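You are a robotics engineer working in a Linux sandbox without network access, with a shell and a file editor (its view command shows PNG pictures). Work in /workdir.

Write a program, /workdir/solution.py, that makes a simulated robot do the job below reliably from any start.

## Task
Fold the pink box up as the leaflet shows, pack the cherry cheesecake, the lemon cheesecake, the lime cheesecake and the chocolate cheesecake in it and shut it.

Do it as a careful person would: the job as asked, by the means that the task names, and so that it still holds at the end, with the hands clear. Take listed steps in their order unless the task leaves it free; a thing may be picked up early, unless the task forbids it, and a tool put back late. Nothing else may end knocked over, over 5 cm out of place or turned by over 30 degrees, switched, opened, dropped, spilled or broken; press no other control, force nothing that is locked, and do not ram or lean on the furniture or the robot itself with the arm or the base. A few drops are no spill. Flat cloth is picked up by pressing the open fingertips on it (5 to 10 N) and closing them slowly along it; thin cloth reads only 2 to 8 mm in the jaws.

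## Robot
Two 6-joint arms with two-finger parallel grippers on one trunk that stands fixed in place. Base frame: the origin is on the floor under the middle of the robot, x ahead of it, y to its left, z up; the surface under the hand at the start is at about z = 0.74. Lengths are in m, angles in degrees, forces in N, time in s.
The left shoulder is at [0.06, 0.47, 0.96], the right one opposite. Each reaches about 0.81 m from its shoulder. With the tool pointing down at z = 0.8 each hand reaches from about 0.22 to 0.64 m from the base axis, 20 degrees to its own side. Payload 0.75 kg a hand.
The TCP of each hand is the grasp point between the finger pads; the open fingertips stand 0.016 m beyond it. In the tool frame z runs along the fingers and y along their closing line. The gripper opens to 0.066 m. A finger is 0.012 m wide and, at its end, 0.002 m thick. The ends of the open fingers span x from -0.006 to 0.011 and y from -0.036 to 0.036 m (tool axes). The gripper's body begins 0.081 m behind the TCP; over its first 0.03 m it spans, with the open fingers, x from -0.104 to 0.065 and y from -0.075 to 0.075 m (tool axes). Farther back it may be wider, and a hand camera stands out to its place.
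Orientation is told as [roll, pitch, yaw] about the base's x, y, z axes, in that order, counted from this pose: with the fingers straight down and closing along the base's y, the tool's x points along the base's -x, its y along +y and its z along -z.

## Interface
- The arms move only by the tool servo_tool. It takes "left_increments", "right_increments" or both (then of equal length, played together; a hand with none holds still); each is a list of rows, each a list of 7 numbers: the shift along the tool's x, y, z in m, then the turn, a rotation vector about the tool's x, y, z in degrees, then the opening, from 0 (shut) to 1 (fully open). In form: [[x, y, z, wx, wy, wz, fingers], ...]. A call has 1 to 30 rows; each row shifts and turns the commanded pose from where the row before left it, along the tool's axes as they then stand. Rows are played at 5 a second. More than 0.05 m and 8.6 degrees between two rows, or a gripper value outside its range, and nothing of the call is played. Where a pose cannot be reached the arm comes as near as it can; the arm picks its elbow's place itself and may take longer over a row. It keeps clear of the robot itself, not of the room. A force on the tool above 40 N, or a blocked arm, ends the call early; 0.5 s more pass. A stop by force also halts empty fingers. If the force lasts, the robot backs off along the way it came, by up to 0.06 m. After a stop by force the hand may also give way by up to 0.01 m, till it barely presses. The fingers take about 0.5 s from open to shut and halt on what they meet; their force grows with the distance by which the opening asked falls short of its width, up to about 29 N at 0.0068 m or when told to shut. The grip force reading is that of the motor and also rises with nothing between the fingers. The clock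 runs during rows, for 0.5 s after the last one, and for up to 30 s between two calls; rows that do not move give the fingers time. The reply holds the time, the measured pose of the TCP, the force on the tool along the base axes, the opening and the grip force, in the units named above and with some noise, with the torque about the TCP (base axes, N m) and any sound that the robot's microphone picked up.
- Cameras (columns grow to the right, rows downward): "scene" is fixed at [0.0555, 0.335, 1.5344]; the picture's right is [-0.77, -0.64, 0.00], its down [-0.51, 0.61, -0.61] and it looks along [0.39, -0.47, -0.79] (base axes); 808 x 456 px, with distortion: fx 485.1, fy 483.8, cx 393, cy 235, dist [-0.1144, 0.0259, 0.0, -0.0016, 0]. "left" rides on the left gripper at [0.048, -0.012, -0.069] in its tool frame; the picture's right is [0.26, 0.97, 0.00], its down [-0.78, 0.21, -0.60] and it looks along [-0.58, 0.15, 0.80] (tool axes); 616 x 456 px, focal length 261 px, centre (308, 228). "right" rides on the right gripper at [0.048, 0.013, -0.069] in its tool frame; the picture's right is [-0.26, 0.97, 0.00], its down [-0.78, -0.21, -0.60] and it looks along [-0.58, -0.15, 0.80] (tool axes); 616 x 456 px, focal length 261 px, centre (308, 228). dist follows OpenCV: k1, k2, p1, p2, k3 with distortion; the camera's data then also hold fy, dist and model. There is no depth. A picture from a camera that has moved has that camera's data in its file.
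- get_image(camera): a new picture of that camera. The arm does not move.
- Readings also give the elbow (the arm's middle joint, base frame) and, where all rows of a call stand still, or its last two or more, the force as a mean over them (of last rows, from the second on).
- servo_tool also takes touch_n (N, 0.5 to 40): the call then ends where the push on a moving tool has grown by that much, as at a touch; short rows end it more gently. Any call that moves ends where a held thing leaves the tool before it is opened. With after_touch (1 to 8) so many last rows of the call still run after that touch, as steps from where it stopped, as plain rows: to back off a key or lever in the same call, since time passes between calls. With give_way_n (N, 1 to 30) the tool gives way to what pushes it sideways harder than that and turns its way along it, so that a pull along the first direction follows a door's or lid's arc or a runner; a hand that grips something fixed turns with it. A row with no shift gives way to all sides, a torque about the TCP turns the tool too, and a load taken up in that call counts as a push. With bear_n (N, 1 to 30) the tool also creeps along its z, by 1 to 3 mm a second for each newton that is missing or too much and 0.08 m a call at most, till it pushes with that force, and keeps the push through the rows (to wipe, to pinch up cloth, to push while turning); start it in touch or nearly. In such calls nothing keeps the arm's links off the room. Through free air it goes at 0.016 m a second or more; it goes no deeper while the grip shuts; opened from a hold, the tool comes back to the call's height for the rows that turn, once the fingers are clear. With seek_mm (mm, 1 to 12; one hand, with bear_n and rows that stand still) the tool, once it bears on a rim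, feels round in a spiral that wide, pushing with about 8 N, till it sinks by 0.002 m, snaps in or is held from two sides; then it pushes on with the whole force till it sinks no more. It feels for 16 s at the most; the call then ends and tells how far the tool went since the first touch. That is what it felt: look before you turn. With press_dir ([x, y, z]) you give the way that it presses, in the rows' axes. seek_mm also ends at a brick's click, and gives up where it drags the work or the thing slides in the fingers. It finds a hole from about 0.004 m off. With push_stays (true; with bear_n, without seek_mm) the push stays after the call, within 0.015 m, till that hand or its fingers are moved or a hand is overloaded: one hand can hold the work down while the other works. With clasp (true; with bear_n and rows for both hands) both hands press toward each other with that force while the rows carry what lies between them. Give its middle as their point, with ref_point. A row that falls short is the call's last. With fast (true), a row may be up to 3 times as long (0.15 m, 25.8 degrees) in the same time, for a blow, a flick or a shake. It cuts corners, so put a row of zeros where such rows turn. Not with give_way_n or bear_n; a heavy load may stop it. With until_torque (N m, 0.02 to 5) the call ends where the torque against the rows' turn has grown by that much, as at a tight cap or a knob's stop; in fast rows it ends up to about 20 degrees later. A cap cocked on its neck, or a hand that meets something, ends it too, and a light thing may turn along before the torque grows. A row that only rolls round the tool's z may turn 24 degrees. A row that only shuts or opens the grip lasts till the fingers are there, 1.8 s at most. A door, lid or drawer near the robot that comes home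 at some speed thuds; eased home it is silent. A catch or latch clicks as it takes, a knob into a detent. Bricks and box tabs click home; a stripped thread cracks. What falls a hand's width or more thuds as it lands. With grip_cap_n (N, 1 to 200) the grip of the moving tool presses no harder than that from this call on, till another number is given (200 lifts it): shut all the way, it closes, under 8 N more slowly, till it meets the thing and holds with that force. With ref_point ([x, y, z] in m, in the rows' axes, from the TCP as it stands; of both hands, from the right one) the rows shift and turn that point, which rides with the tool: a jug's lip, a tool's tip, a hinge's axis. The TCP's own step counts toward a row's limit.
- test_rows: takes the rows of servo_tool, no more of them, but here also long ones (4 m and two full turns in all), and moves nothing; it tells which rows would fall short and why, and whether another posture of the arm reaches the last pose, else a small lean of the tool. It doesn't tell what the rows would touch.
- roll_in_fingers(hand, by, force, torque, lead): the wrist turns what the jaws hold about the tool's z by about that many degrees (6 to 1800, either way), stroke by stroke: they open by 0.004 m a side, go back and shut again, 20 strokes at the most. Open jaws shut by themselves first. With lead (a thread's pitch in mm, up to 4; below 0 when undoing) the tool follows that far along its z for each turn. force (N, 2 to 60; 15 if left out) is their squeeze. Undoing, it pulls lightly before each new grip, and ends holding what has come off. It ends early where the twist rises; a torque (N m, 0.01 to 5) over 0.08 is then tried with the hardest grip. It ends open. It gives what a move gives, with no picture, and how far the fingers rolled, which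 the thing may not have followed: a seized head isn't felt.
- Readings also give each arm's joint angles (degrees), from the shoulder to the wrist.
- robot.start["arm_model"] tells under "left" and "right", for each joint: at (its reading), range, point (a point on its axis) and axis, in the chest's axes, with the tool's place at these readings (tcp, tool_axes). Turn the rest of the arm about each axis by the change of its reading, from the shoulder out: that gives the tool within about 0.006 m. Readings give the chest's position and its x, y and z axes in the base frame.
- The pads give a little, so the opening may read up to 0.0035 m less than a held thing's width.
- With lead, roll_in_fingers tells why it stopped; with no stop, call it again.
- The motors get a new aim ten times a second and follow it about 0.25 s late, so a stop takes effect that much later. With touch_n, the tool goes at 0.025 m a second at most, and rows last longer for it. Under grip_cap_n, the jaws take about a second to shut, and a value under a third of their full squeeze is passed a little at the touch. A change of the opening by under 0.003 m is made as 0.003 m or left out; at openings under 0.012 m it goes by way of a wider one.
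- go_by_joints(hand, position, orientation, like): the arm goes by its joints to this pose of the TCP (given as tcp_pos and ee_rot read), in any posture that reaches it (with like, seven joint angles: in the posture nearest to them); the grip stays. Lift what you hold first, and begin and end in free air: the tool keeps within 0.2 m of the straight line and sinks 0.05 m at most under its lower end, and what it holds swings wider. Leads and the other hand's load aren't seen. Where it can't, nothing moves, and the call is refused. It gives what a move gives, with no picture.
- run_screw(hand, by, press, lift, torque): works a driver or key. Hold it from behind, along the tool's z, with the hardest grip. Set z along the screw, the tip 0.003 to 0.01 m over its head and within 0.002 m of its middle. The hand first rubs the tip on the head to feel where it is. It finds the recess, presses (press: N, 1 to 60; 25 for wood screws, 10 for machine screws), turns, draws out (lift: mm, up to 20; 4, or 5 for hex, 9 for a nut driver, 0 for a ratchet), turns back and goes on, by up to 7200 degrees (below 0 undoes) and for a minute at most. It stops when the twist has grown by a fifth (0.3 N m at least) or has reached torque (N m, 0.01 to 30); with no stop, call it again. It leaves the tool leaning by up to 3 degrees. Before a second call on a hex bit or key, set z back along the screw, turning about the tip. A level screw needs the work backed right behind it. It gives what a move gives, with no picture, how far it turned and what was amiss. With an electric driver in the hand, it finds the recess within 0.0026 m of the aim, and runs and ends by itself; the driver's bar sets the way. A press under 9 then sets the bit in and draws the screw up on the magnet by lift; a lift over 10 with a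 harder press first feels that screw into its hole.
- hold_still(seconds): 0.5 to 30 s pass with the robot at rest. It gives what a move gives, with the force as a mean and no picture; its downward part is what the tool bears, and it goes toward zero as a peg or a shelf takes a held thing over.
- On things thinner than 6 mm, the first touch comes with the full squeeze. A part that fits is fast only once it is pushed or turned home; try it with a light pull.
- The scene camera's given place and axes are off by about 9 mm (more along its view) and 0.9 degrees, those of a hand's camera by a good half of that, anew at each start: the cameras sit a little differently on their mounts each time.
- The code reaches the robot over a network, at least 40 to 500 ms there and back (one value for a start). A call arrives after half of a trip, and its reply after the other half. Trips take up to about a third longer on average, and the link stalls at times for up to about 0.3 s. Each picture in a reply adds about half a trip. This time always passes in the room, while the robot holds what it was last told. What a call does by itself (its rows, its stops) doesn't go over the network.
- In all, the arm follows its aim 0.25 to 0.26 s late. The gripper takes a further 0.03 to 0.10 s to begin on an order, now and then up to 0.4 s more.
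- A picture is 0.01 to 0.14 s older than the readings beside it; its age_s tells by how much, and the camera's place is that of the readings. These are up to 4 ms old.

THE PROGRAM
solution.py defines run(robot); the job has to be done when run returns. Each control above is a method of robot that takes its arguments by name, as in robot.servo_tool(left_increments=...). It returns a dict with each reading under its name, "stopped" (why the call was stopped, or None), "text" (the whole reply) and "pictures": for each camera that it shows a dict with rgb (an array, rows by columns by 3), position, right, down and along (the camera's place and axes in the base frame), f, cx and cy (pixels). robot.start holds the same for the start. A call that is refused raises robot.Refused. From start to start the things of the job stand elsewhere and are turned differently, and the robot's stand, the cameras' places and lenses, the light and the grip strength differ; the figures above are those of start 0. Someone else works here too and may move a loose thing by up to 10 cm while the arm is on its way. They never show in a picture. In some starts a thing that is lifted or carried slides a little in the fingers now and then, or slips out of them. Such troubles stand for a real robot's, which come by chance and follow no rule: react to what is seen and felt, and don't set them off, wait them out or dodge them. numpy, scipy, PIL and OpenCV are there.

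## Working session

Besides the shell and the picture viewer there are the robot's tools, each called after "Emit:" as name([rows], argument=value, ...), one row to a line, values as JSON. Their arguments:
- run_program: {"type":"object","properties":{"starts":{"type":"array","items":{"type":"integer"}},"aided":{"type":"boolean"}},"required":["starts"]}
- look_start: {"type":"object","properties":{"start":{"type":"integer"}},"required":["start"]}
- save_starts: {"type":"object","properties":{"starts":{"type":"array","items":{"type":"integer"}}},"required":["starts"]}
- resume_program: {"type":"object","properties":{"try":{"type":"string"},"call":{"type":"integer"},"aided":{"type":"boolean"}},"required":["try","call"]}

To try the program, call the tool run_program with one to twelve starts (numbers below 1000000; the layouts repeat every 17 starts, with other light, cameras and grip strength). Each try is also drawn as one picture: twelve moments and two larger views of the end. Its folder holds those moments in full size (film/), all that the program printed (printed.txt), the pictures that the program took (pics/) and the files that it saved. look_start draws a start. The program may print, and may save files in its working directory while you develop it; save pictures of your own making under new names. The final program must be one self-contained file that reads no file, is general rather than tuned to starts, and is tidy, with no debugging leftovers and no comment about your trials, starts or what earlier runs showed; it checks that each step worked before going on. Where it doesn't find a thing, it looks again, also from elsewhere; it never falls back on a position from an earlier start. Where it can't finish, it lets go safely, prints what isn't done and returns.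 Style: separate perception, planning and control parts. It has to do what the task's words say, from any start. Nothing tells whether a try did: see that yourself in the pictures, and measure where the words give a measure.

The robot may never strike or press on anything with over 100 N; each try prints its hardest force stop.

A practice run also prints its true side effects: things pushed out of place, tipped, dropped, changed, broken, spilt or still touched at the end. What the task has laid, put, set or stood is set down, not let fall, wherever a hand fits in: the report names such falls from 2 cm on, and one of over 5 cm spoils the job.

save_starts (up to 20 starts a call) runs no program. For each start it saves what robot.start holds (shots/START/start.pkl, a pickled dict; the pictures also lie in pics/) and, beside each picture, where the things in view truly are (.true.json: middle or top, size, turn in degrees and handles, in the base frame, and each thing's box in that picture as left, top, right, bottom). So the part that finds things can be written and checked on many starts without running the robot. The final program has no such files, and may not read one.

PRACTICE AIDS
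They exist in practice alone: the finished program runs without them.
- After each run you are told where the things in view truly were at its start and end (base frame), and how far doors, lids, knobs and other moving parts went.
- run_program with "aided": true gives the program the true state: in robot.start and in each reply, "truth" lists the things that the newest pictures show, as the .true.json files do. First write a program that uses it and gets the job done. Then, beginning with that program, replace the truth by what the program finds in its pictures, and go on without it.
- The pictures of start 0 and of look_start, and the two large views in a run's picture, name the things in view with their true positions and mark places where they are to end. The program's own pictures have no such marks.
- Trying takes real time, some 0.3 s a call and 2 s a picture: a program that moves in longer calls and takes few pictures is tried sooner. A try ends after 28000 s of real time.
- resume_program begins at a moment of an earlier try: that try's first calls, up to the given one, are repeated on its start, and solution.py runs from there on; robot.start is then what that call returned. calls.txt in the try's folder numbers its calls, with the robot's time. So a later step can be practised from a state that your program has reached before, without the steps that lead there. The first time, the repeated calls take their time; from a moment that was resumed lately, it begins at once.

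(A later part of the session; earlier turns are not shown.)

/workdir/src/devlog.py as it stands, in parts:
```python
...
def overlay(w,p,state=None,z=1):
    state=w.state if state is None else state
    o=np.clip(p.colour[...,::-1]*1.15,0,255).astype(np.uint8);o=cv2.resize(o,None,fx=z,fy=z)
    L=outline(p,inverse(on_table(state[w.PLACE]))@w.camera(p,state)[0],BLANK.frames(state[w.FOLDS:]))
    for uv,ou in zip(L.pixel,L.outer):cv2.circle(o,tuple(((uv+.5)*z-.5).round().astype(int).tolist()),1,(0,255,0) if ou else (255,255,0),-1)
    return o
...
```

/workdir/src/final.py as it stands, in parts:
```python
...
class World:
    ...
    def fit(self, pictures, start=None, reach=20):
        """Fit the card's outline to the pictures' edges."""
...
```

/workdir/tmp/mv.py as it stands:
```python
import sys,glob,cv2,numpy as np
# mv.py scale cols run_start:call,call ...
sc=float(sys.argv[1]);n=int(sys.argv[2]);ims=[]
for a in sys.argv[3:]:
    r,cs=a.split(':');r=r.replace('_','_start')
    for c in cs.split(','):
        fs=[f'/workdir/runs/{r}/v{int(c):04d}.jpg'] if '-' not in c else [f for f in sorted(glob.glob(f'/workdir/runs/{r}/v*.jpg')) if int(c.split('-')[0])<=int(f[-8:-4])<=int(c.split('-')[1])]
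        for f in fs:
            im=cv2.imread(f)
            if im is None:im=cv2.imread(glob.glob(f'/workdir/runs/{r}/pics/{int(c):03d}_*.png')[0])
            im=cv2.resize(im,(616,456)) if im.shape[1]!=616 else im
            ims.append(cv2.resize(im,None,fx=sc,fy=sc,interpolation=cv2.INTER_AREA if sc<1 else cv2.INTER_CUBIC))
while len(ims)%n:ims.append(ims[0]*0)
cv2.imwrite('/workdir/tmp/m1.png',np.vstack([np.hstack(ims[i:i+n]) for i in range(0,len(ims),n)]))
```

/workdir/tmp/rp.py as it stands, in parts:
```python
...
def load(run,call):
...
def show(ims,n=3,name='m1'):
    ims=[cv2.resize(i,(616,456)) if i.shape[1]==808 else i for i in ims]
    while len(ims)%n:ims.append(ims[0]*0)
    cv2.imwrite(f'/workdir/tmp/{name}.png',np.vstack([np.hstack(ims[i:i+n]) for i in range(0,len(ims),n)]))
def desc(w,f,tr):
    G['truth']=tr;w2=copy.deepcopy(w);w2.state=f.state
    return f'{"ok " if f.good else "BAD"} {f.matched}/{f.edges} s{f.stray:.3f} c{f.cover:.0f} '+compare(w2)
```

```bash
cd /workdir; python3 tmp/mv.py 1 3 062_29:300 062_27:376 062_22:250; sed -n 1,330p src/parts/p2_perception.py
```

```text
# ==================================================================================================
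# Perception: pictures, the box's outline, the state of the world, the cakes and their board
# ==================================================================================================

def camera_pose(data):
    return axes_pose([data['right'], data['down'], data['along']], data['position'])


def tool_pose(reply, hand):
    turn = Rotation.from_euler('xyz', reply[hand + '_ee_rot'], degrees=True).as_matrix()
    return pose(turn @ FINGERS_DOWN, reply[hand + '_tcp_pos'])


class Picture:
    """A camera's picture with its lens, and with its pixels sorted into card, robot and others."""

    SHRINK = 4                               # silhouettes are compared at this reduction

    def __init__(self, camera, data):
        rgb = np.asarray(data['rgb'], np.float32)
        self.camera, self.joints = camera, None
        self.height, self.width = rgb.shape[:2]
        self.focal = np.array([data['f'], data.get('fy', data['f'])])
        self.centre = np.array([data['cx'], data['cy']]) - 0.5
        self.distortion = None if data.get('dist') is None else np.array(data['dist'], float)
        self.colour = cv2.GaussianBlur(rgb, (0, 0), 0.7)
        smooth = cv2.GaussianBlur(rgb, (0, 0), 1.0)
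        self.pink = np.log(smooth + 4) @ np.float32([1, -2, 1])
        self.light = np.ascontiguousarray(smooth[..., 0])

        lit = self.light > 0.3 * np.percentile(self.light, 90)
        counts, bins = np.histogram(self.pink[lit], np.arange(0.2, 0.56, 0.02))
        typical = bins[np.argmax(counts)] + 0.01
        card = lit & (np.abs(self.pink - typical) < 0.06)
        self.card_pink = typical - 0.13
        self.dark = 0.25 * np.median(self.light[card]) if card.any() else 30
        self.robot = self.evidence = None

    def covered(self, pieces):
        """The mask of convex pieces that are given by their corners in the camera's frame."""
        mask = np.zeros((self.height, self.width), np.uint8)
        for corners in pieces:
            if corners[:, 2].min() > 0.012:
                pixels = np.clip(self.pixel(corners), -3000, 3000).astype(np.int32)
                cv2.fillConvexPoly(mask, cv2.convexHull(pixels), 1)
        return cv2.dilate(mask, np.ones((5, 5), np.uint8)).astype(np.float32)

    def sort_pixels(self, robot, cakes):
        """Blank out the robot and the cakes, and let the other pixels vote for or against card."""
        self.robot = self.covered(robot)
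        self.light[(self.robot > 0) & (self.pink < self.card_pink) | (self.covered(cakes) > 0)] = 0
        lit, pink = self.light > self.dark, self.pink > self.card_pink
        joined = cv2.morphologyEx(np.uint8(lit & pink), cv2.MORPH_CLOSE, np.ones((13, 13), np.uint8))
        other = (self.pink < self.card_pink - 0.05) & (joined == 0)      # not a white cut face
        votes = lit * (1.0 * pink - other)
        size = (self.width // self.SHRINK, self.height // self.SHRINK)
        self.evidence = cv2.resize(np.float32(votes), size, interpolation=cv2.INTER_AREA)

    def pixel(self, points):
        """Where points in the camera's frame are pictured."""
        flat = points[..., :2] / np.maximum(points[..., 2:], 1e-3)
        if self.distortion is not None:
            k1, k2, p1, p2, k3 = self.distortion
            x, y, r = flat[..., 0], flat[..., 1], np.minimum(dot(flat, flat), 2.0)
            skew = [2 * p1 * x * y + p2 * (r + 2 * x * x), p1 * (r + 2 * y * y) + 2 * p2 * x * y]
            flat = flat * (1 + k1 * r + k2 * r ** 2 + k3 * r ** 3)[..., None] + np.stack(skew, -1)
        return flat * self.focal + self.centre

    def inside(self, pixels, margin=2):
        corner = np.array([self.width, self.height]) - 1
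        return np.all((pixels > margin) & (pixels < corner - margin), axis=-1)

    def shows(self, points, margin=2):
        depth = points[..., 2]
        ahead = (depth > 0.03) & (np.abs(points[..., :2]).max(-1) < 1.3 * depth)
        return ahead & self.inside(self.pixel(points), margin)

    @staticmethod
    def sample(image, pixels):
        """An image's values at a two-dimensional array of pixels."""
        if not pixels.size:
            return np.zeros(pixels.shape[:2] + image.shape[2:])
        return cv2.remap(image, np.float32(pixels), None, cv2.INTER_LINEAR,
                         borderMode=cv2.BORDER_REPLICATE)

    def lit(self, pixels):
        return self.inside(pixels, 1) & (self.sample(self.light, pixels) > self.dark)

    def silhouette(self, frames):
        """The reduced mask of the card, whose panels' frames are given in the camera's."""
        mask = np.zeros(self.evidence.shape, np.uint8)
        for piece in BLANK.pieces:
            frame = frames[piece.panel]
            corners = piece.corners @ frame[:3, :2].T + frame[:3, 3] + frame[:3, 2] * CARD * MM / 2
            if corners[:, 2].max() > 0.03:
                eighths = np.clip((self.pixel(corners) + 0.5) / self.SHRINK * 8 - 4, -3e4, 3e4)
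                cv2.fillConvexPoly(mask, eighths.astype(np.int32), 1, shift=3)
        return mask


Outline = namedtuple('Outline', 'point across pixel normal gain panel outer')


def outline(picture, camera, frames):
    """The visible points of the card's edges, for a camera in the box frame.

    across is the way out of the pink in which a point has to move to cross its edge in the picture,
    gain the pixels that it crosses for a metre. An outer point has the table or a white cut face
    beside it, the others have card that lies farther off.
    """
    panel, _, along, outward, face, hole = BLANK.rim
    eye, axes, turns = camera[:3, 3], camera[:3, :3], frames[panel, :3, :3]
    point = BLANK.rim_points(frames)
    along, outward = (np.einsum('nij,nj->ni', turns, way) for way in (along, outward))
    facing = turns[:, :, 2] * face[:, None]
    faced = dot(facing, eye - point) > 0
    keep = faced | BLANK.is_cut & (dot(outward, eye - point) > 0)
    keep &= picture.shows((point - eye) @ axes, 4)
    point, along, outward, facing, faced, panel, hole, cut = (
        values[keep] for values in (point, along, outward, facing, faced, panel, hole, BLANK.is_cut))

    ray = point - eye
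    across = unit(np.cross(ray, along))
    across *= np.sign(np.where(faced, dot(across, outward), -dot(across, facing)))[:, None]
    pixel = picture.pixel(ray @ axes)
    tangent, crossing = ((picture.pixel((ray + 1e-4 * way) @ axes) - pixel) / 1e-4
                         for way in (along, across))
    normal = unit(np.c_[tangent[:, 1], -tangent[:, 0]])
    normal *= np.sign(dot(normal, crossing))[:, None]
    gain = dot(normal, crossing) + 1e-6

    strip = np.clip(-dot(across, facing), 0, 1) * CARD * MM * gain
    probes = [ray + across * (past / gain)[:, None] for past in (-3, 0, strip + 1, strip + 3)]
    before, on, near, far = (BLANK.cast(frames, eye, np.vstack(probes)).reshape(4, -1) - 1) * norm(ray)
    outer = np.isinf(near) & np.isinf(far) | hole & (np.abs(far) < 0.004) & (gain > 900)
    step = ~hole & (np.minimum(near, far) > 0.006) & np.isfinite(near + far)
    white = cut & ~hole & (strip > 3) & (near > -0.004)
    good = np.where(faced, outer | step | white, white & (before > 0.006))
    good &= (on > -0.0007) & np.isfinite(before) & (norm(tangent) > 0.25 * gain)
    return Outline(*(v[good] for v in (point, across, pixel, normal, gain, panel, outer | white)))


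def edge_offsets(picture, line, reach):
    """How many pixels from each outline point the pictured edge lies, and the weight of that."""
    steps = np.arange(-reach - 3, reach + 3.01, 0.5)
    pixels = line.pixel[:, None] + steps[:, None] * line.normal[:, None]
    pink, colour = picture.sample(picture.pink, pixels), picture.sample(picture.colour, pixels)
    usable = picture.lit(pixels)
    at = np.arange(6, len(steps) - 6)
    from_card = usable[:, at - 5] & usable[:, at] & usable[:, at + 5] \
        & (pink[:, at - 5] > picture.card_pink)
    fading = (pink[:, at - 3] - pink[:, at + 3]) * (pink[:, at + 5] < picture.card_pink - 0.08)
    shade = np.log(colour[..., 0] + 4)
    shading = np.abs(shade[:, at - 2] - shade[:, at + 2]) * (pink[:, at + 5] > picture.card_pink)
    strength = np.where(line.outer[:, None], np.maximum(fading, 0), shading) * from_card
    best = np.argmax(strength * np.exp(-0.5 * (steps[at] / (0.8 * reach)) ** 2), axis=1)
    rows = np.arange(len(best))

    window = colour[rows[:, None], best[:, None] + np.arange(1, 12)]
    contrast = (window[:, 0] - window[:, -1])[:, None]
    blend = np.clip(dot(window - window[:, -1:], contrast) / (dot(contrast, contrast) + 1e-6), 0, 1)
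    offset = np.where(line.outer, steps[best + 1] + 0.5 * blend.sum(1) - 0.25, steps[best + 6])
    found = strength[rows, best]
    return offset, np.where(line.outer, found > 0.12, 0.5 * (found > 0.05))


def finger_edges(width):
    """Points on the edges of the open fingers, the edges' directions and the ways off them."""
    edges = (((7.4, BLADE, 16), (15.43, 19.41, -24), np.linspace(0.08, 0.75, 14), (1, 0, 0)),
             ((-2.43, 0, 16), (-16.77, 3.91, -24), np.linspace(0.08, 1.2, 18), (-1, -1, 0)),
             ((7.4, 0, 16), (-2.43, 0, 16), np.linspace(0.25, 0.8, 6), (0, -1, 0.3)))
    rows = []
    for side, (start, end, parts, away) in itertools.product((1, -1), edges):
        start, end = ((np.array(p) * MM + [0, width / 2, 0]) * [1, side, 1] for p in (start, end))
        rows += [(start + part * (end - start), end - start, np.multiply(away, [1, side, 1]))
                 for part in parts]
    return [np.array(column) for column in zip(*rows)]


def robust_update(mean, covariance, start, measure, reaches, noise):
    """An iterated Kalman update that discounts outliers, begun at the state start.

    measure(state, reach) gives the Jacobian, offsets and weights of the edges found within reach.
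    Returns the new state, its covariance, and the size of each offset that is left.
    """
    state, information = start.copy(), np.linalg.inv(covariance)
    for reach in reaches:
        jacobian, offset, weight = measure(state, reach)
        change = np.zeros(len(state))
        for width in [reach / 2] + [reach / 4] * 5:
            left = (offset - jacobian @ change) / width
            trust = weight / (1 + left ** 2) ** 2 / max(noise, reach / 5) ** 2
            normal = jacobian.T @ (jacobian * trust[:, None]) + information
            change = np.linalg.solve(
                normal, jacobian.T @ (trust * offset) - information @ (state - mean))
        state += change
    covariance = np.linalg.inv(normal)
    left = np.where(weight > 0, np.abs(offset - jacobian @ change), np.inf)
    return state, (covariance + covariance.T) / 2, left


@dataclass
class Fit:
    """A state fitted to pictures, and how well they bear it out."""
    state: np.ndarray
    covariance: np.ndarray
    edges: int                               # outline points that are in the open
    matched: int                             # those of them that lie on a pictured edge
    cover: float                             # pink within the silhouette, less what is not pink
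    stray: float                             # share of the silhouette that is not pink

    @property
    def good(self):
        allowed = 0.1 if self.matched > 0.8 * self.edges > 40 else 0.05
        return self.matched >= 0.55 * (self.edges - 8) and self.stray < allowed and self.cover > 50


class World:
    """One Kalman filter for the arms' errors, the cameras' mounts, the box's place and its folds.

    Each arm has fixed offsets of its joints and offsets that wander as its posture changes.
    """

    OFFSETS = {'left': slice(0, 6), 'right': slice(6, 12)}
    WANDER = {'left': slice(12, 18), 'right': slice(18, 24)}
    MOUNT = {'left': slice(24, 30), 'right': slice(30, 36), 'scene': slice(36, 42)}
    PLACE = [42, 43, 44]
    FOLDS = 45
    WANDER_SIZE = np.radians([0.25, 0.25, 0.3, 0.45, 0.45, 0.4])
    REACHES = (40, 30, 20, 12, 8, 5, 3, 2.5)

    def __init__(self, start, arms):
        self.arms = arms
        self.scene = camera_pose(start['pictures']['scene'])
        self.last_seen = {hand: arms[hand].joints for hand in HANDS}
        self.board = None
        self.cakes = {}                      # flavour -> the middle of a loose cake's top
        self.packed = {}                     # flavour -> the same of a packed one, in the box frame
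        self.held = None                     # the frame of a cake's top in the left tool's
        self.state = np.zeros(self.FOLDS + BLANK.count)
        spread = np.full(len(self.state), 1e-4)
        for hand in HANDS:
            spread[self.OFFSETS[hand]] = np.radians([1.5, 1.2, 1.2, 3, 3, 3])
            spread[self.WANDER[hand]] = self.WANDER_SIZE
            spread[self.MOUNT[hand]] = 0.004, 0.004, 0.007, 0.006, 0.006, 0.006
        spread[self.MOUNT['scene']] = 0.01, 0.01, 0.01, 0.012, 0.012, 0.012
        self.covariance = np.diag(spread ** 2)

    @property
    def place(self):
        return self.state[self.PLACE]

    @property
    def box(self):
        return on_table(self.place)

    @property
    def folds(self):
        return self.state[self.FOLDS:].copy()

    def angle(self, *names):
        """The sum of these folds, in degrees."""
        return float(np.degrees(sum(self.folds[BLANK.index[name]] for name in names)))

    def reset(self, index, value, spread):
        self.state[index] = value
        self.covariance[index] = self.covariance[:, index] = 0
        self.covariance[index, index] = spread ** 2

    def expect(self, spread, **degrees):
        """Folds were changed, and are now thought to be at these angles."""
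        for name, angle in degrees.items():
            self.reset(self.FOLDS + BLANK.index[name], np.radians(angle), np.radians(spread))

    def loosen(self, spread, *names):
        """Folds may have changed by about so many degrees."""
        indices = [self.FOLDS + BLANK.index[name] for name in names]
        self.covariance[indices, indices] += np.radians(spread) ** 2

    def nudge(self, shift, turn, place=None):
        """The box may have moved by about so many millimetres and degrees, or was put at a place."""
        self.covariance[self.PLACE, self.PLACE] += np.array([shift * MM] * 2 + [np.radians(turn)]) ** 2
        if place is not None:
            self.state[self.PLACE] = place

    def memory(self, hand, joints):
        """How much of the wandering offsets still holds at these joints."""
        return np.exp(-norm(joints - self.last_seen[hand]) / 1.2)

    def offsets(self, hand, joints):
        """True joint angles less their readings."""
        wander = self.state[self.WANDER[hand]] * self.memory(hand, joints)
        return self.state[self.OFFSETS[hand]] + wander

    def tool(self, hand):
        arm = self.arms[hand]
        return arm.kinematics.forward(arm.joints + self.offsets(hand, arm.joints))

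    def camera(self, picture, state=None):
        """The true pose of a picture's camera, and its change with the state."""
        state, name = self.state if state is None else state, picture.camera
        jacobian = np.zeros((6, len(state)))
        given = self.scene
        if name in HANDS:
            joints = picture.joints + state[self.OFFSETS[name]] + state[self.WANDER[name]]
            tool, axes, points = self.arms[name].kinematics.links(joints)
            given = tool @ self.arms[name].mount
        error = state[self.MOUNT[name]]
        camera = given @ pose(rot(error[3:]), error[:3])
        jacobian[:, self.MOUNT[name]] = np.kron(np.eye(2), given[:3, :3])
        if name in HANDS:
            by_joint = np.vstack([np.cross(axes, camera[:3, 3] - points).T, axes.T])
            jacobian[:, self.OFFSETS[name]] = jacobian[:, self.WANDER[name]] = by_joint
        return camera, jacobian

    def picture(self, camera, data):
        """Prepare a new picture, letting the folds creep and its arm's offsets wander first."""
        picture = Picture(camera, data)
        for name in list(BLANK.panels)[1:]:
            self.loosen(np.clip(self.angle(name) / 30, 0.1, 1), name)
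        if camera in HANDS:
            arm, wander = self.arms[camera], self.WANDER[camera]
            picture.joints = arm.kinematics.solve(
                camera_pose(data) @ inverse(arm.mount), arm.joints)[0]
            kept = self.memory(camera, arm.joints)
            self.state[wander] *= kept
            self.covariance[wander] *= kept
            self.covariance[:, wander] *= kept
```

View /workdir/tmp/m1.png

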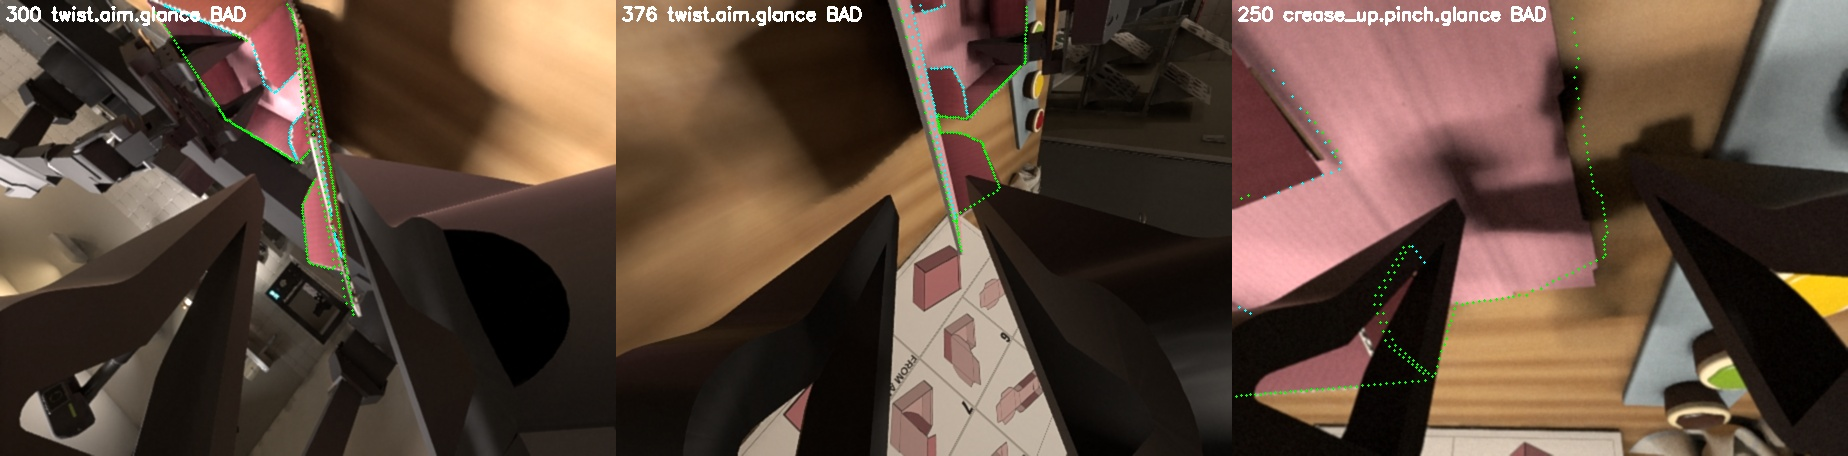

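```bash
cd /workdir; sed -n 330,640p src/parts/p2_perception.py; cat tmp/rp.py
```

```text
            self.covariance[:, wander] *= kept
            self.covariance[wander, wander] += np.diag(
                self.WANDER_SIZE ** 2 * (1 - kept ** 2) + np.radians(0.03) ** 2)
            self.last_seen[camera] = arm.joints
        view = inverse(self.camera(picture)[0])
        cakes = [pose(position=top) for top in self.cake_tops().values()]
        cakes += [] if self.held is None else [self.tool('left') @ self.held]
        picture.sort_pixels([apply(view, part) for hand in HANDS for part in self.robot_parts(hand)],
                            [apply(view @ cake, CAKE_HULL) for cake in cakes])
        return picture

    def cake_tops(self):
        return {**self.cakes, **{name: apply(self.box, top) for name, top in self.packed.items()}}

    def robot_parts(self, hand):
        """Convex pieces that cover an arm and its gripper."""
        arm, block = self.arms[hand], cuboid(*[(-45, 45)] * 3)
        shoulder, elbow, _, wrist = arm.kinematics.links(arm.joints)[2][1:5]
        return [apply(self.tool(hand), piece) for piece in hand_parts(hand, arm.width)] + [
            np.vstack([block + elbow, block + end]) for end in (shoulder, wrist)]

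    def fit_mount(self, picture):
        """Correct a hand camera's mount by where it shows its own open fingers."""
        arm, mount = self.arms[picture.camera], self.MOUNT[picture.camera]
        points, along, away = finger_edges(arm.width)
        red = np.ascontiguousarray(picture.colour[..., 0])

        def pixels(error, shift=0):
            view = inverse(arm.mount @ pose(rot(error[3:]), error[:3]))
            return picture.pixel(apply(view, points + shift))

        def measure(state, reach):
            error = state[mount]
            pixel = pixels(error)
            tangent = pixels(error, 0.01 * along) - pixel
            normal = unit(np.c_[tangent[:, 1], -tangent[:, 0]])
            normal *= np.sign(dot(normal, pixels(error, MM * away) - pixel))[:, None]
            steps = np.arange(-reach - 3, reach + 3.01, 0.5)
            line = picture.sample(red, pixel[:, None] + steps[:, None] * normal[:, None])
            at = np.arange(6, len(steps) - 6)
            rise = np.log((line[:, at + 4] + 10) / (line[:, at - 4] + 10)) * (line[:, at + 4] > 60)
            best = rise.argmax(1)
            window = line[np.arange(len(best))[:, None], best[:, None] + np.arange(13)]
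            finger = (window - window[:, -1:]) / (window[:, :1] - window[:, -1:] + 1e-6)
            jacobian = np.zeros((len(points), len(state)))
            jacobian[:, mount] = np.transpose(
                [dot(pixels(error + change) - pixel, normal) / 1e-6 for change in np.eye(6) * 1e-6])
            offset = steps[best] + 0.5 * np.clip(finger, 0, 1).sum(1) - 0.25
            return jacobian, offset, 1.0 * (rise.max(1) > 0.45)

        state, covariance, left = robust_update(
            self.state, self.covariance, self.state, measure, (45, 30, 20, 12, 6, 3), 0.6)
        good = np.mean(left < 0.8) > 0.6
        if good:
            self.state, self.covariance = state, covariance
        return good

    def silhouettes(self, pictures, cameras, state):
        frames = on_table(state[self.PLACE]) @ BLANK.frames(state[self.FOLDS:])
        return [picture.silhouette(inverse(camera) @ frames)
                for picture, camera in zip(pictures, cameras)]

    def fit(self, pictures, start=None, reach=20):
        """Fit the card's outline to the pictures' edges."""
        lines = {}

        def measure_one(picture, state, reach):
            camera, by_state = self.camera(picture, state)
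            box, frames = on_table(state[self.PLACE]), BLANK.frames(state[self.FOLDS:])
            line = lines[picture] = outline(picture, inverse(box) @ camera, frames)
            point, across = apply(box, line.point), line.across @ box[:3, :3].T
            jacobian = -np.c_[across, np.cross(point - camera[:3, 3], across)] @ by_state
            jacobian[:, self.PLACE] = np.c_[across[:, :2], np.cross(line.point, line.across)[:, 2]]
            pivots, axes = BLANK.hinges(frames)
            swing = np.cross(axes, line.point[:, None] - pivots)
            jacobian[:, self.FOLDS:] = dot(swing, line.across[:, None]) * BLANK.carried_by[line.panel]
            return (jacobian * line.gain[:, None], *edge_offsets(picture, line, reach))

        def measure(state, reach):
            return map(np.concatenate, zip(*(measure_one(p, state, reach) for p in pictures)))

        state, covariance, left = robust_update(
            self.state, self.covariance, self.state if start is None else start, measure,
            [r for r in self.REACHES if r <= reach], 1.2)
        in_the_open = np.concatenate([
            line.outer & p.lit(line.pixel[:, None] + [[-2.5], [2.5]] * line.normal[:, None]).all(1)
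            for p, line in lines.items()])
        tolerance = np.maximum(1.5, MM * np.concatenate([line.gain for line in lines.values()]))
        masks = self.silhouettes(pictures, [self.camera(p, state)[0] for p in pictures], state)
        votes = np.concatenate([p.evidence[mask > 0] for p, mask in zip(pictures, masks)])
        core = np.concatenate([p.evidence[cv2.erode(mask, None) > 0]
                               for p, mask in zip(pictures, masks)])
        return Fit(state, covariance, int(in_the_open.sum()),
                   int(np.sum(in_the_open & (left < tolerance))), float(votes.sum()),
                   float(np.sum(core < -0.5) / max(1, np.sum(np.abs(core) > 0.5))))

    def search(self, pictures, start, spans):
        """The state whose silhouette covers the pink best, with some entries free within spans."""
        indices, (low, high) = list(spans), np.array(list(spans.values())).T
        cameras = [self.camera(picture, start)[0] for picture in pictures]
        random = np.random.default_rng(0)

        def filled(values):
            state = start.copy()
            state[indices] = values
            return state

        def cover(values):
            masks = self.silhouettes(pictures, cameras, filled(values))
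            departure = np.abs((values - start[indices]) / (high - low)).sum()
            return sum(p.evidence[m > 0].sum() for p, m in zip(pictures, masks)) - 10 * departure

        count = min(12 * len(spans) ** 2 + 12, 240)
        tried = np.vstack([start[indices], random.uniform(low, high, (count, len(spans)))])
        scores = np.array([cover(values) for values in tried])
        for scale in 0.17 * 0.65 ** np.arange(8):
            best = np.argsort(-scores)[:2 + len(spans)]
            new = tried[random.choice(best, count // 3)]
            changed = random.uniform(size=new.shape) < max(0.5, 3 / len(spans))
            new += changed * random.normal(size=new.shape) * scale * (high - low)
            new = np.clip(new, low, high)
            tried = np.vstack([tried[best], new])
            scores = np.r_[scores[best], [cover(values) for values in new]]
        return filled(tried[np.argmax(scores)]), scores.max()

    def around(self, shift, turn):
        """Spans of the box's place within so many millimetres and degrees."""
        sizes = shift * MM, shift * MM, np.radians(turn)
        return {i: (self.state[i] - size, self.state[i] + size) for i, size in zip(self.PLACE, sizes)}

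    def adopt(self, fit):
        if fit.good:
            self.state, self.covariance = fit.state, fit.covariance
        return fit.good

    def refit(self, pictures, guess, indices):
        """Fit from a guess, without what was believed about some entries of the state."""
        before = self.state.copy(), self.covariance.copy()
        for index in indices:
            self.reset(index, guess[index], 0.15 if index >= self.PLACE[2] else 0.03)
        fit = self.fit(pictures, guess, 30)
        self.state, self.covariance = before
        return fit

    def follow(self, pictures, doubts=None, anywhere=False):
        """Update the box from pictures; doubts gives the range of folds that may be far off."""
        spans = {self.FOLDS + BLANK.index[name]: np.radians(span)
                 for name, span in (doubts or {}).items()}
        fit = self.fit(pictures)
        if spans and fit.good:
            guess, cover = self.search(pictures, fit.state, spans)
            changed = [i for i in spans if abs(guess[i] - fit.state[i]) > np.radians(6)]
            if changed and cover > fit.cover + 15:
                other = self.refit(pictures, guess, changed)
                if other.good and other.cover + other.matched > fit.cover + fit.matched:
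                    fit = other
        if not fit.good:
            standing = self.FOLDS + np.flatnonzero(self.folds > np.radians(5))
            fit = self.refit(pictures, self.state, [*self.PLACE, *standing])
        for shift, turn in ((30, 10), (130, 45)) if anywhere else ():
            if not fit.good:
                free = {**self.around(shift, turn), **spans}
                fit = self.refit(pictures, self.search(pictures, self.state, free)[0], free)
        return self.adopt(fit)

    def align(self, picture):
        """Fit the first picture of a camera whose pose is still several degrees off."""
        guess = self.search([picture], self.state, self.around(50, 12))[0]
        return self.adopt(self.fit([picture], guess, 30))

    def find_blank(self, pictures, cell=0.005):
        """Search the whole table for the flat blank."""
        grid, votes = level_grid(TABLE, (0.1, -0.75), (0.85, 0.5), cell), 0
        for picture in pictures:
            points = apply(inverse(self.camera(picture)[0]), grid)
            pixels = picture.pixel(points) / Picture.SHRINK
            votes += picture.shows(points) * picture.sample(picture.evidence, pixels)
        template = np.zeros((131, 131), np.float32)
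        for piece in BLANK.pieces:
            cv2.fillConvexPoly(template, np.int32(np.round(piece.corners[:, ::-1] / cell + 65)), 1)
        guess = self.state.copy()
        guess[self.PLACE] = best_match(grid, votes, template, range(0, 360, 3))[0]
        return self.adopt(self.refit(pictures, guess, self.PLACE))


def level_grid(height, low, high, cell):
    axes = [np.arange(a, b, cell) for a, b in zip(low, high)]
    return np.stack(np.meshgrid(*axes, [height], indexing='ij'), -1)[:, :, 0]


def best_match(grid, votes, template, turns):
    """The place (x, y, yaw) at which a square template gathers the most votes, and how many."""
    best, middle = (None, -np.inf), (len(template) - 1) / 2
    for turn in turns:
        turned = cv2.warpAffine(template, cv2.getRotationMatrix2D((middle, middle), turn, 1),
                                template.shape)
        score = cv2.filter2D(np.float32(votes), -1, turned, borderType=cv2.BORDER_CONSTANT)
        peak = np.unravel_index(score.argmax(), score.shape)
        if score[peak] > best[1]:
            best = np.r_[grid[peak][:2], np.radians(turn)], score[peak]
    return best


def plan_view(picture, camera, height, low, high, cell):
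    """A level plane's points, their log colours, and which of them are in the open."""
    grid = level_grid(height, low, high, cell)
    points = apply(inverse(camera), grid)
    pixels = picture.pixel(points)
    clear = picture.shows(points) & (picture.sample(picture.robot, pixels) < 0.5)
    return grid, np.log(picture.sample(picture.colour, pixels) + 6), clear


def find_board(views, cell=0.004):
    """The place of the blue-grey board from (picture, camera) views, or None."""
    votes = 0
    for picture, camera in views:
        grid, colour, clear = plan_view(picture, camera, TABLE + BOARD_SIZE[2] * MM,
                                        (0.15, -0.2), (0.72, 0.36), cell)
        if clear.sum() > 3000:
            clear &= colour[..., 1] > np.median(colour[..., 1][clear]) - 0.7
            blue = colour @ [-1, -1, 2] - 3 * np.maximum(0, colour @ [1, -2, 1] - 0.15)
            votes += clear * np.clip((blue - np.percentile(blue[clear], 35) - 0.75) / 0.3, -1, 1)
    if np.isscalar(votes):
        return None
    x, y = np.meshgrid(*[np.arange(-48, 49) * cell / MM] * 2, indexing='ij')
    beyond = np.maximum(np.abs(x) - BOARD_SIZE[0] / 2, np.abs(y) - BOARD_SIZE[1] / 2)
    template = np.where(beyond < 0, 1.0, -1.0 * (beyond < 16)) / np.sum(beyond < 0)
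    place, score = best_match(grid, votes, np.float32(template), range(-90, 90, 2))
    return place if score > 0.45 else None


Sighting = namedtuple('Sighting', 'score top tint')


def find_cakes(picture, camera, height, low=(0.2, -0.3), high=(0.72, 0.36)):
    """The rings of cream at a height, the clearest first, with their toppings' colour against it."""
    grid, colour, clear = plan_view(picture, camera, height, low, high, MM)
    rows, columns = clear.shape
    margin, bearings = 32, np.arange(24) * 15
    green = np.pad(cv2.GaussianBlur(colour[..., 1], (0, 0), 0.8), margin)
    blue = np.pad(cv2.GaussianBlur(colour[..., 2], (0, 0), 2), margin)
    clear = np.pad(clear, margin)

    def out(image, bearing, *radii):
        corners = [(margin + round(r * cosd(bearing)), margin + round(r * sind(bearing)))
                   for r in radii]
        return np.array([image[i:i + rows:2, j:j + columns:2] for i, j in corners])

    total = seen = 0
    for bearing in bearings:
        edge = out(green, bearing, 19, 21, 23).max(0) - out(green, bearing, 25, 27, 29).min(0)
        topping = out(blue, bearing, 19, 21, 23).max(0) - out(blue, bearing, 11).min(0)
        visible = out(clear, bearing, 20, 28).all(0)
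        total = total + visible * np.clip(np.minimum(edge, topping) / 0.25, -1, 1)
        seen = seen + visible
    score = cv2.GaussianBlur(np.float32(total / np.maximum(seen, 20)), (0, 0), 1)

    colour = np.pad(colour, ((margin, margin), (margin, margin), (0, 0)))
    ring = np.round(20.5 * np.array([cosd(bearings), sind(bearings)])).astype(int)
    sightings = []
    while score.max() > 0.5:
        i, j = np.unravel_index(score.argmax(), score.shape)
        u, v = margin + 2 * i, margin + 2 * j
        tint = np.median(colour[u - 9:u + 10, v - 9:v + 10], axis=(0, 1)) \
            - np.median(colour[u + ring[0], v + ring[1]], axis=0)
        sightings.append(Sighting(float(score[i, j]), grid[2 * i, 2 * j], tint))
        cv2.circle(score, (int(j), int(i)), 20, 0, -1)
    return sightings


def flavour_of(tint):
    """Which cake has a topping of this log colour against its cream."""
    known = {'cherry': (-0.25, -1.15), 'lemon': (0, -0.1), 'lime': (-0.5, -0.25),
             'chocolate': (-1.1, -1.35)}
    weights = np.array([[2, -2], [1, 0]])
    return min(known, key=lambda name: norm(weights @ (tint[:2] - known[name])))


def fit_rim(picture, camera, guess, up=UP):
    """The middle of a cake's top from the edge of its cream, and the share of it that was seen."""
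    bearings = np.arange(60)[:, None] * 6
    first = unit(np.cross(up, [1, 0, 0]))
    spokes = cosd(bearings) * first + sind(bearings) * np.cross(up, first)
    green = np.ascontiguousarray(picture.colour[..., 1])

    def measure(top, reach):
        steps = np.arange(-reach - 1, reach + 1.01, 0.25)
        points = top + (CREAM_RADIUS + steps)[:, None] * spokes[:, None] * MM
        pixels = picture.pixel(apply(inverse(camera), points))
        line = picture.sample(green, pixels)
        drop = (line[:, :-4] - line[:, 4:]) / (line.max(1, keepdims=True) + 10)
        near_peak = np.abs(np.arange(drop.shape[1]) - drop.argmax(1)[:, None]) <= 3
        weight = np.maximum(drop, 0) ** 2 * near_peak + 1e-9
        clear = picture.inside(pixels).all(1) & (picture.sample(picture.robot, pixels).max(1) < 0.5)
        ray = top + CREAM_RADIUS * MM * spokes - camera[:3, 3]
        jacobian = (spokes - up * (dot(ray, spokes) / (ray @ up))[:, None]) / MM
        return jacobian, weight @ steps[2:-2] / weight.sum(1), 1.0 * (clear & (drop.max(1) > 0.08))

    guess = np.array(guess, float)
    top, _, left = robust_update(guess, np.diag([0.02, 0.02, 0.004]) ** 2, guess, measure,
                                 (5, 4, 3, 2), 1.0)
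    return top, float(np.mean(left < 0.6))
"""offline replay of looks: load(run,start,call) -> world, pictures, args, kwargs, truth"""
import sys,glob,json,pickle,time
sys.path.insert(0,'/workdir/src')
from devlog import *
import final as F
def load(run,call):
    d='/workdir/runs/'+run.replace('_','_start')
    w,ps,a,k,tr=pickle.load(open(f'{d}/w{call:04d}.pkl','rb'))
    pics=[]
    for e in ps:
        cam,c,j=e[:3]
        if len(e)>3:data=dict(e[3]);data['rgb']=cv2.imdecode(data['rgb'],1)
        else:
            gi=[int(l.split()[0]) for l in open(d+'/calls.txt') if 'get_image' in l]
            fs=[f for f in sorted(glob.glob(d+'/pics/*.png')) if not f.split('/')[-1].startswith('000')]
            f=fs[gi.index(c)];data=json.load(open(f[:-4]+'.json'));data['rgb']=cv2.imread(f)[...,::-1]
        p=Picture(cam,data);p.joints=j;view=inverse(w.camera(p)[0])
        w.__dict__.setdefault('packed',{});w.__dict__.setdefault('held',None);ck=[pose(position=t) for t in w.cake_tops().values()]+([] if w.held is None else [w.tool('left')@w.held]);p.sort_pixels([apply(view,x) for h in HANDS for x in w.robot_parts(h)],[apply(view@c,CAKE_HULL) for c in ck]);pics.append(p)
    return w,pics,a,k,tr
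def show(ims,n=3,name='m1'):
    ims=[cv2.resize(i,(616,456)) if i.shape[1]==808 else i for i in ims]
    while len(ims)%n:ims.append(ims[0]*0)
    cv2.imwrite(f'/workdir/tmp/{name}.png',np.vstack([np.hstack(ims[i:i+n]) for i in range(0,len(ims),n)]))
def desc(w,f,tr):
    G['truth']=tr;w2=copy.deepcopy(w);w2.state=f.state
    return f'{"ok " if f.good else "BAD"} {f.matched}/{f.edges} s{f.stray:.3f} c{f.cover:.0f} '+compare(w2)
```

```bash
cd /workdir/tmp; cat > q1.py <<'E'
from rp import *
ims=[]
for run,c in(('062_29',300),('062_27',376),('062_22',248),('062_22',254)):
    w,ps,a,k,tr=load(run,c);p=ps[0]
    f=w.fit(ps);print(run,c,'card_pink %.2f dark %.0f'%(p.card_pink,p.dark),desc(w,f,tr),a,k)
    ims+=[overlay(w,p,w.state),overlay(w,p,f.state),cv2.resize(cv2.cvtColor(np.uint8(128+127*p.evidence),cv2.COLOR_GRAY2BGR),(616,456))]
show(ims)
E
python3 q1.py
cd ../runs; cat 06[12]_*/out.txt | grep ' see ' | awk '{for(i=1;i<=NF;i++) if($i~/^[0-9]+\/[0-9]+$/){split($i,a,"/"); if(a[1]/(a[2]+0.01)<0.68)print}}' | cut -c1-230
```

```text
062_29 300 card_pink 0.08 dark 17 BAD 17/273 s0.000 c1230 E[327 -119 192] sR89 sL90 bR91 bL90 fR90 fL90 wR93 F90 T76 I102 B38 L4 | T[327 -115 192] () {}
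062_27 376 card_pink 0.28 dark 33 BAD 87/116 s0.061 c597 E[329 -133 192] sR88 sL89 bR91 bL90 fR90 fL90 wR95 wL96 F90 T76 I102 B41 | T[328 -128 192] OFF P-7 () {}
062_22 248 card_pink 0.24 dark 38 ok  106/198 s0.025 c2525 E[320 -218 184] sR82 sL82 bR90 bL89 fR87 fL85 I-20 | T[319 -233 183] OFF I7 ({'inner': (0, 110)},) {'anywhere': True}
062_22 254 card_pink 0.24 dark 39 BAD 117/264 s0.029 c3100 E[319 -209 184] sR83 sL82 bR90 bL89 fR87 fL85 I-19 | T[319 -233 183] ({},) {'anywhere': True}
 821 c303   see twist.aim.glance r BAD 87/146 s0.103 c497 0.3s E[328 -121 192] sR88 sL90 bR91 bL91 fR90 fL90 wR95 wL95 F91 T76 I102 B33 L12 P-8 | T[330 -117 192]
 880 c324   see grip_front.aim.glance l ok 13/23 s0.000 c3814 0.1s E[326 -120 191] sR90 sL90 bR92 bL91 fR90 fL90 wR94 wL96 F90 T76 I102 B14 L16 P52 | T[330 -118 192] OFF P57 B18
 960 c365   see pack.take_cake.see_cake l BAD 0/0 s0.000 c0 0.1s E[326 -84 183] sR89 sL89 bR91 bL90 fR90 fL90 wR94 wL96 F90 T75 I102 B15 L11 P55 | T[331 -82 184]
 962 c367   see pack.take_cake.see_cake l BAD 0/0 s0.000 c0 0.1s E[326 -84 183] sR89 sL89 bR91 bL90 fR90 fL90 wR94 wL96 F90 T75 I102 B15 L11 P55 | T[331 -82 184]
 992 c382   see pack.take_cake.see_cake l BAD 0/0 s0.000 c0 0.1s E[324 -84 183] sR89 sL89 bR91 bL88 fR90 fL90 wR94 wL95 F90 T75 I102 B15 L11 P56 | T[329 -82 184]
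 995 c385   see pack.take_cake.see_cake l BAD 0/0 s0.000 c0 0.1s E[324 -84 183] sR89 sL89 bR91 bL88 fR90 fL90 wR94 wL95 F90 T75 I102 B15 L11 P56 | T[329 -82 184]
 192 c79   see recover.inspect r ok 107/187 s0.001 c3674 0.4s E[331 -175 175] sL91 | T[323 -176 174] OFF sL81
 196 c82   see slide_by_side.aim.glance r ok 37/66 s0.002 c3773 0.2s E[332 -175 174] sL90 | T[323 -176 174] OFF sL81
 615 c256   see grip_front.aim.glance l ok 17/26 s0.000 c4189 0.1s E[353 -97 184] sR91 sL91 bR90 bL91 fR90 fL90 F90 T77 I102 | T[357 -97 183]
 760 c307   see grip_front.aim.glance l ok 18/27 s0.000 c4177 0.1s E[356 -102 183] sR90 sL90 bR91 bL91 fR90 fL90 wR94 wL94 F90 T76 I102 B7 L24 P45 | T[358 -101 183] OFF P56 B17
 819 c338   see pack.take_cake.see_cake l BAD 62/94 s0.079 c766 0.4s E[325 -85 184] sR90 sL91 bR90 bL91 fR90 fL90 wR94 wL93 F90 T75 I102 B11 L18 P48 | T[327 -82 184] OFF P56 L10
 869 c368   see pack.take_cake.see_cake l BAD 0/0 s0.000 c0 0.2s E[323 -84 184] sR90 sL90 bR91 bL89 fR90 fL90 wR94 wL94 F90 T73 I102 B12 L16 P52 | T[324 -81 184] OFF P56 L9
 874 c373   see pack.take_cake.see_cake l BAD 0/0 s0.000 c0 0.1s E[323 -84 184] sR90 sL90 bR91 bL89 fR90 fL90 wR94 wL94 F90 T73 I102 B12 L16 P52 | T[324 -81 184] OFF P56 L9
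 240 c85   see slide_by_side.aim.glance r ok 57/94 s0.000 c4685 0.1s E[363 -212 167] sL84 | T[357 -216 167]
 478 c179   see twist.aim.glance r ok 85/140 s0.041 c5028 0.2s E[352 -210 183] sR81 sL84 fL90 | T[346 -213 183] OFF fL84
 812 c314   see roll_front.aim.glance l ok 101/168 s0.000 c1605 0.2s E[350 -205 183] sR81 sL83 bR89 bL89 fR89 fL85 F40 I26 | T[346 -206 182]
 904 c349   see grip_front.aim.glance l ok 16/24 s0.000 c4538 0.2s E[346 -102 183] sR90 sL90 bR91 bL90 fR90 fL90 F90 T77 I102 | T[343 -103 183] OFF T82 I97
1123 c426   see pack.take_cake.see_cake l BAD 0/0 s0.000 c0 0.1s E[311 -100 183] sR89 sL90 bR91 bL91 fR90 fL90 wR94 wL96 F90 T76 I102 B19 L8 P54 | T[305 -98 183]
1127 c429   see pack.take_cake.see_cake l BAD 0/0 s0.000 c0 0.1s E[311 -100 183] sR89 sL90 bR91 bL91 fR90 fL90 wR94 wL96 F90 T76 I102 B19 L8 P54 | T[305 -98 183]
 380 c139   see twist.aim.glance r ok 81/144 s0.032 c4535 0.2s E[395 -205 190] sR81 sL79 fL89 | T[389 -212 190]
1080 c399   see pack.take_cake.see_cake l BAD 60/89 s0.228 c652 0.4s E[325 -95 184] sR89 sL89 bR90 bL89 fR90 fL90 wR94 wL95 F90 T75 I102 B17 L7 P57 | T[322 -99 183]
1136 c426   see pack.take_cake.see_cake l BAD 0/0 s0.000 c0 0.1s E[323 -95 184] sR88 sL88 bR90 bL88 fR90 fL90 wR94 wL94 F89 T75 I102 B16 L7 P58 | T[320 -99 183]
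1139 c429   see pack.take_cake.see_cake l BAD 0/0 s0.000 c0 0.1s E[323 -95 184] sR88 sL88 bR90 bL88 fR90 fL90 wR94 wL94 F89 T75 I102 B16 L7 P58 | T[320 -99 183]
 353 c144   see slide_by_side.aim.glance r ok 94/147 s0.003 c4741 0.2s E[406 -217 173] sR81 sL81 | T[403 -215 173]
 564 c229   see slide_by_side.aim.glance r ok 46/80 s0.001 c3996 0.2s E[323 -246 183] sR82 sL81 bR90 bL90 fR88 fL84 | T[321 -246 183]
 601 c248   see raise_front.crease_up.inspect r ok 106/198 s0.025 c2525 0.4s E[320 -218 184] sR82 sL82 bR90 bL89 fR87 fL85 I-20 | T[319 -233 183] OFF I7
 606 c250   see crease_up.pinch.glance r BAD 11/74 s0.019 c5785 0.3s E[320 -218 184] sR82 sL82 bR90 bL89 fR87 fL85 I-20 | T[319 -233 183] OFF I7
 615 c254   see recover.inspect r ok 118/202 s0.011 c3237 0.5s E[313 -230 183] sR86 sL83 bR72 bL74 fR99 fL101 I-18 | T[319 -233 183] OFF bL90 bR89 sR82 fL86 fR87
 620 c256   see crease_up.pinch.glance r ok 56/94 s0.000 c6430 0.2s E[316 -233 183] sR87 sL83 bR74 bL76 fR95 fL101 I-18 | T[319 -233 183] OFF I7 fR87 fL86 sR82 bL90
 651 c270   see slide_by_side.aim.glance r ok 56/90 s0.001 c4088 0.1s E[317 -245 183] sR83 sL81 bR75 bL76 fR92 fL99 I7 | T[317 -247 183] OFF fL86 bL90 fR86
 662 c276   see bring_box.slide_by_side.inspect r ok 159/248 s0.001 c3287 0.2s E[322 -212 183] sR83 sL82 bR79 bL78 fR92 fL99 I7 | T[321 -220 183] OFF bL90 bR89 fR86 fL86
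1106 c460   see pack.take_cake.see_cake l BAD 0/0 s0.000 c0 0.1s E[310 -106 184] sR89 sL89 bR91 bL90 fR90 fL90 wR93 wL94 F90 T73 I102 B13 L11 P55 | T[310 -104 184] OFF I106
1110 c464   see pack.take_cake.see_cake l BAD 0/0 s0.000 c0 0.1s E[310 -106 184] sR89 sL89 bR91 bL90 fR90 fL90 wR93 wL94 F90 T73 I102 B13 L11 P55 | T[310 -104 184] OFF I106
 208 c72   see slide_by_side.aim.glance r ok 50/74 s0.003 c4219 0.2s E[351 -230 171] sL82 | T[351 -230 171]
 766 c277   see roll_front.aim.glance l ok 74/117 s0.001 c1572 0.2s E[366 -180 176] sR82 sL80 bR88 bL88 fR89 fL86 F39 I21 | T[366 -178 177] OFF I6 T18
1146 c412   see pack.take_cake.see_cake l BAD 0/0 s0.000 c0 0.1s E[324 -122 190] sR90 sL89 bR91 bL90 fR90 fL90 wR94 wL95 F90 T75 I102 B12 L13 P52 | T[325 -117 190] OFF P57 T79 L9
1148 c414   see pack.take_cake.see_cake l BAD 0/0 s0.000 c0 0.1s E[324 -122 190] sR90 sL89 bR91 bL90 fR90 fL90 wR94 wL95 F90 T75 I102 B12 L13 P52 | T[325 -117 190] OFF P57 T79 L9
 828 c300   see twist.aim.glance r BAD 23/283 s0.004 c1187 0.5s E[327 -120 192] sR89 sL90 bR91 bL90 fR90 fL90 wR93 F90 T76 I102 B39 L4 | T[327 -115 192]
 358 c154   see twist.aim.glance r ok 88/131 s0.010 c4819 0.2s E[371 -202 185] sR80 sL78 fL90 | T[374 -204 185] OFF fL86
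 875 c375   see pack.take_cake.see_cake l BAD 48/76 s0.164 c633 0.4s E[326 -95 183] sR89 sL89 bR88 bL89 fR90 fL90 wR94 wL94 F90 T75 I102 B15 L11 P54 | T[330 -95 184] OFF I106
 924 c403   see pack.take_cake.see_cake l BAD 0/0 s0.000 c0 0.1s E[325 -95 184] sR88 sL88 bR89 bL88 fR90 fL90 wR94 wL95 F89 T74 I102 B16 L11 P54 | T[329 -95 184] OFF I106
 926 c405   see pack.take_cake.see_cake l BAD 0/0 s0.000 c0 0.1s E[325 -95 184] sR88 sL88 bR89 bL88 fR90 fL90 wR94 wL95 F89 T74 I102 B16 L11 P54 | T[329 -95 184] OFF I106
 919 c346   see pack.take_cake.see_cake l ok 2/3 s0.000 c243 0.1s E[325 -85 183] sR89 sL89 bR91 bL90 fR90 fL90 wR94 wL95 F89 T76 I102 B18 L9 P55 | T[328 -84 184] OFF T82 I97
 921 c348   see pack.take_cake.see_cake l ok 0/0 s0.000 c129 0.1s E[325 -85 183] sR89 sL89 bR91 bL90 fR90 fL90 wR94 wL95 F89 T76 I102 B18 L9 P55 | T[328 -84 184] OFF T82 I97
 978 c377   see pack.take_cake.see_cake l BAD 0/0 s0.000 c0 0.1s E[324 -85 183] sR89 sL88 bR91 bL89 fR90 fL90 wR93 wL94 F89 T76 I102 B17 L9 P57 | T[327 -84 184] OFF T82 I97
 982 c380   see pack.take_cake.see_cake l BAD 0/0 s0.000 c0 0.1s E[324 -85 183] sR89 sL88 bR91 bL89 fR90 fL90 wR93 wL94 F89 T76 I102 B17 L9 P57 | T[327 -84 184] OFF T82 I97
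 770 c317   see pack.take_cake.see_cake l BAD 0/0 s0.000 c0 0.1s E[327 -84 183] sR91 sL91 bR90 bL90 fR90 fL90 wR94 wL96 F90 T75 I102 B20 L5 P55 | T[331 -80 184] OFF L9
 775 c322   see pack.take_cake.see_cake l BAD 0/0 s0.000 c0 0.1s E[327 -84 183] sR91 sL91 bR90 bL90 fR90 fL90 wR94 wL96 F90 T75 I102 B20 L5 P55 | T[331 -80 184] OFF L9
 800 c338   see pack.take_cake.see_cake l BAD 0/0 s0.000 c0 0.1s E[331 -83 182] sR90 sL90 bR90 bL90 fR90 fL90 wR94 wL96 F90 T75 I102 B18 L7 P54 | T[335 -78 182]
 828 c355   see pack.take_cake.see_cake l ok 0/0 s0.000 c75 0.1s E[331 -82 182] sR89 sL89 bR89 bL89 fR90 fL90 wR94 wL95 F90 T75 I102 B18 L7 P55 | T[335 -78 183]
 415 c160   see twist.aim.glance r ok 76/120 s0.000 c4837 0.2s E[381 -205 191] sR81 sL83 fL91 | T[377 -206 191] OFF fL84
 692 c266   see grip_front.aim.glance l ok 6/10 s0.000 c4626 0.2s E[333 -126 184] sR90 sL90 bR90 bL90 fR90 fL90 F90 T77 I102 | T[331 -128 184]
 951 c376   see pack.take_cake.see_cake l BAD 0/1 s0.000 c3 0.2s E[309 -96 184] sR89 sL89 bR89 bL88 fR90 fL90 wR94 wL94 F89 T75 I103 B17 L8 P55 | T[307 -96 184]
 953 c378   see pack.take_cake.see_cake l BAD 0/0 s0.000 c0 0.1s E[309 -96 184] sR89 sL89 bR89 bL88 fR90 fL90 wR94 wL94 F89 T75 I103 B17 L8 P55 | T[307 -96 184]
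 980 c392   see pack.take_cake.see_cake l BAD 0/0 s0.000 c0 0.1s E[308 -96 184] sR89 sL88 bR90 bL87 fR90 fL90 wR94 wL94 F90 T74 I103 B17 L8 P55 | T[307 -96 184]
 982 c394   see pack.take_cake.see_cake l BAD 0/0 s0.000 c0 0.1s E[308 -96 184] sR89 sL88 bR90 bL87 fR90 fL90 wR94 wL94 F90 T74 I103 B17 L8 P55 | T[307 -96 184]
```

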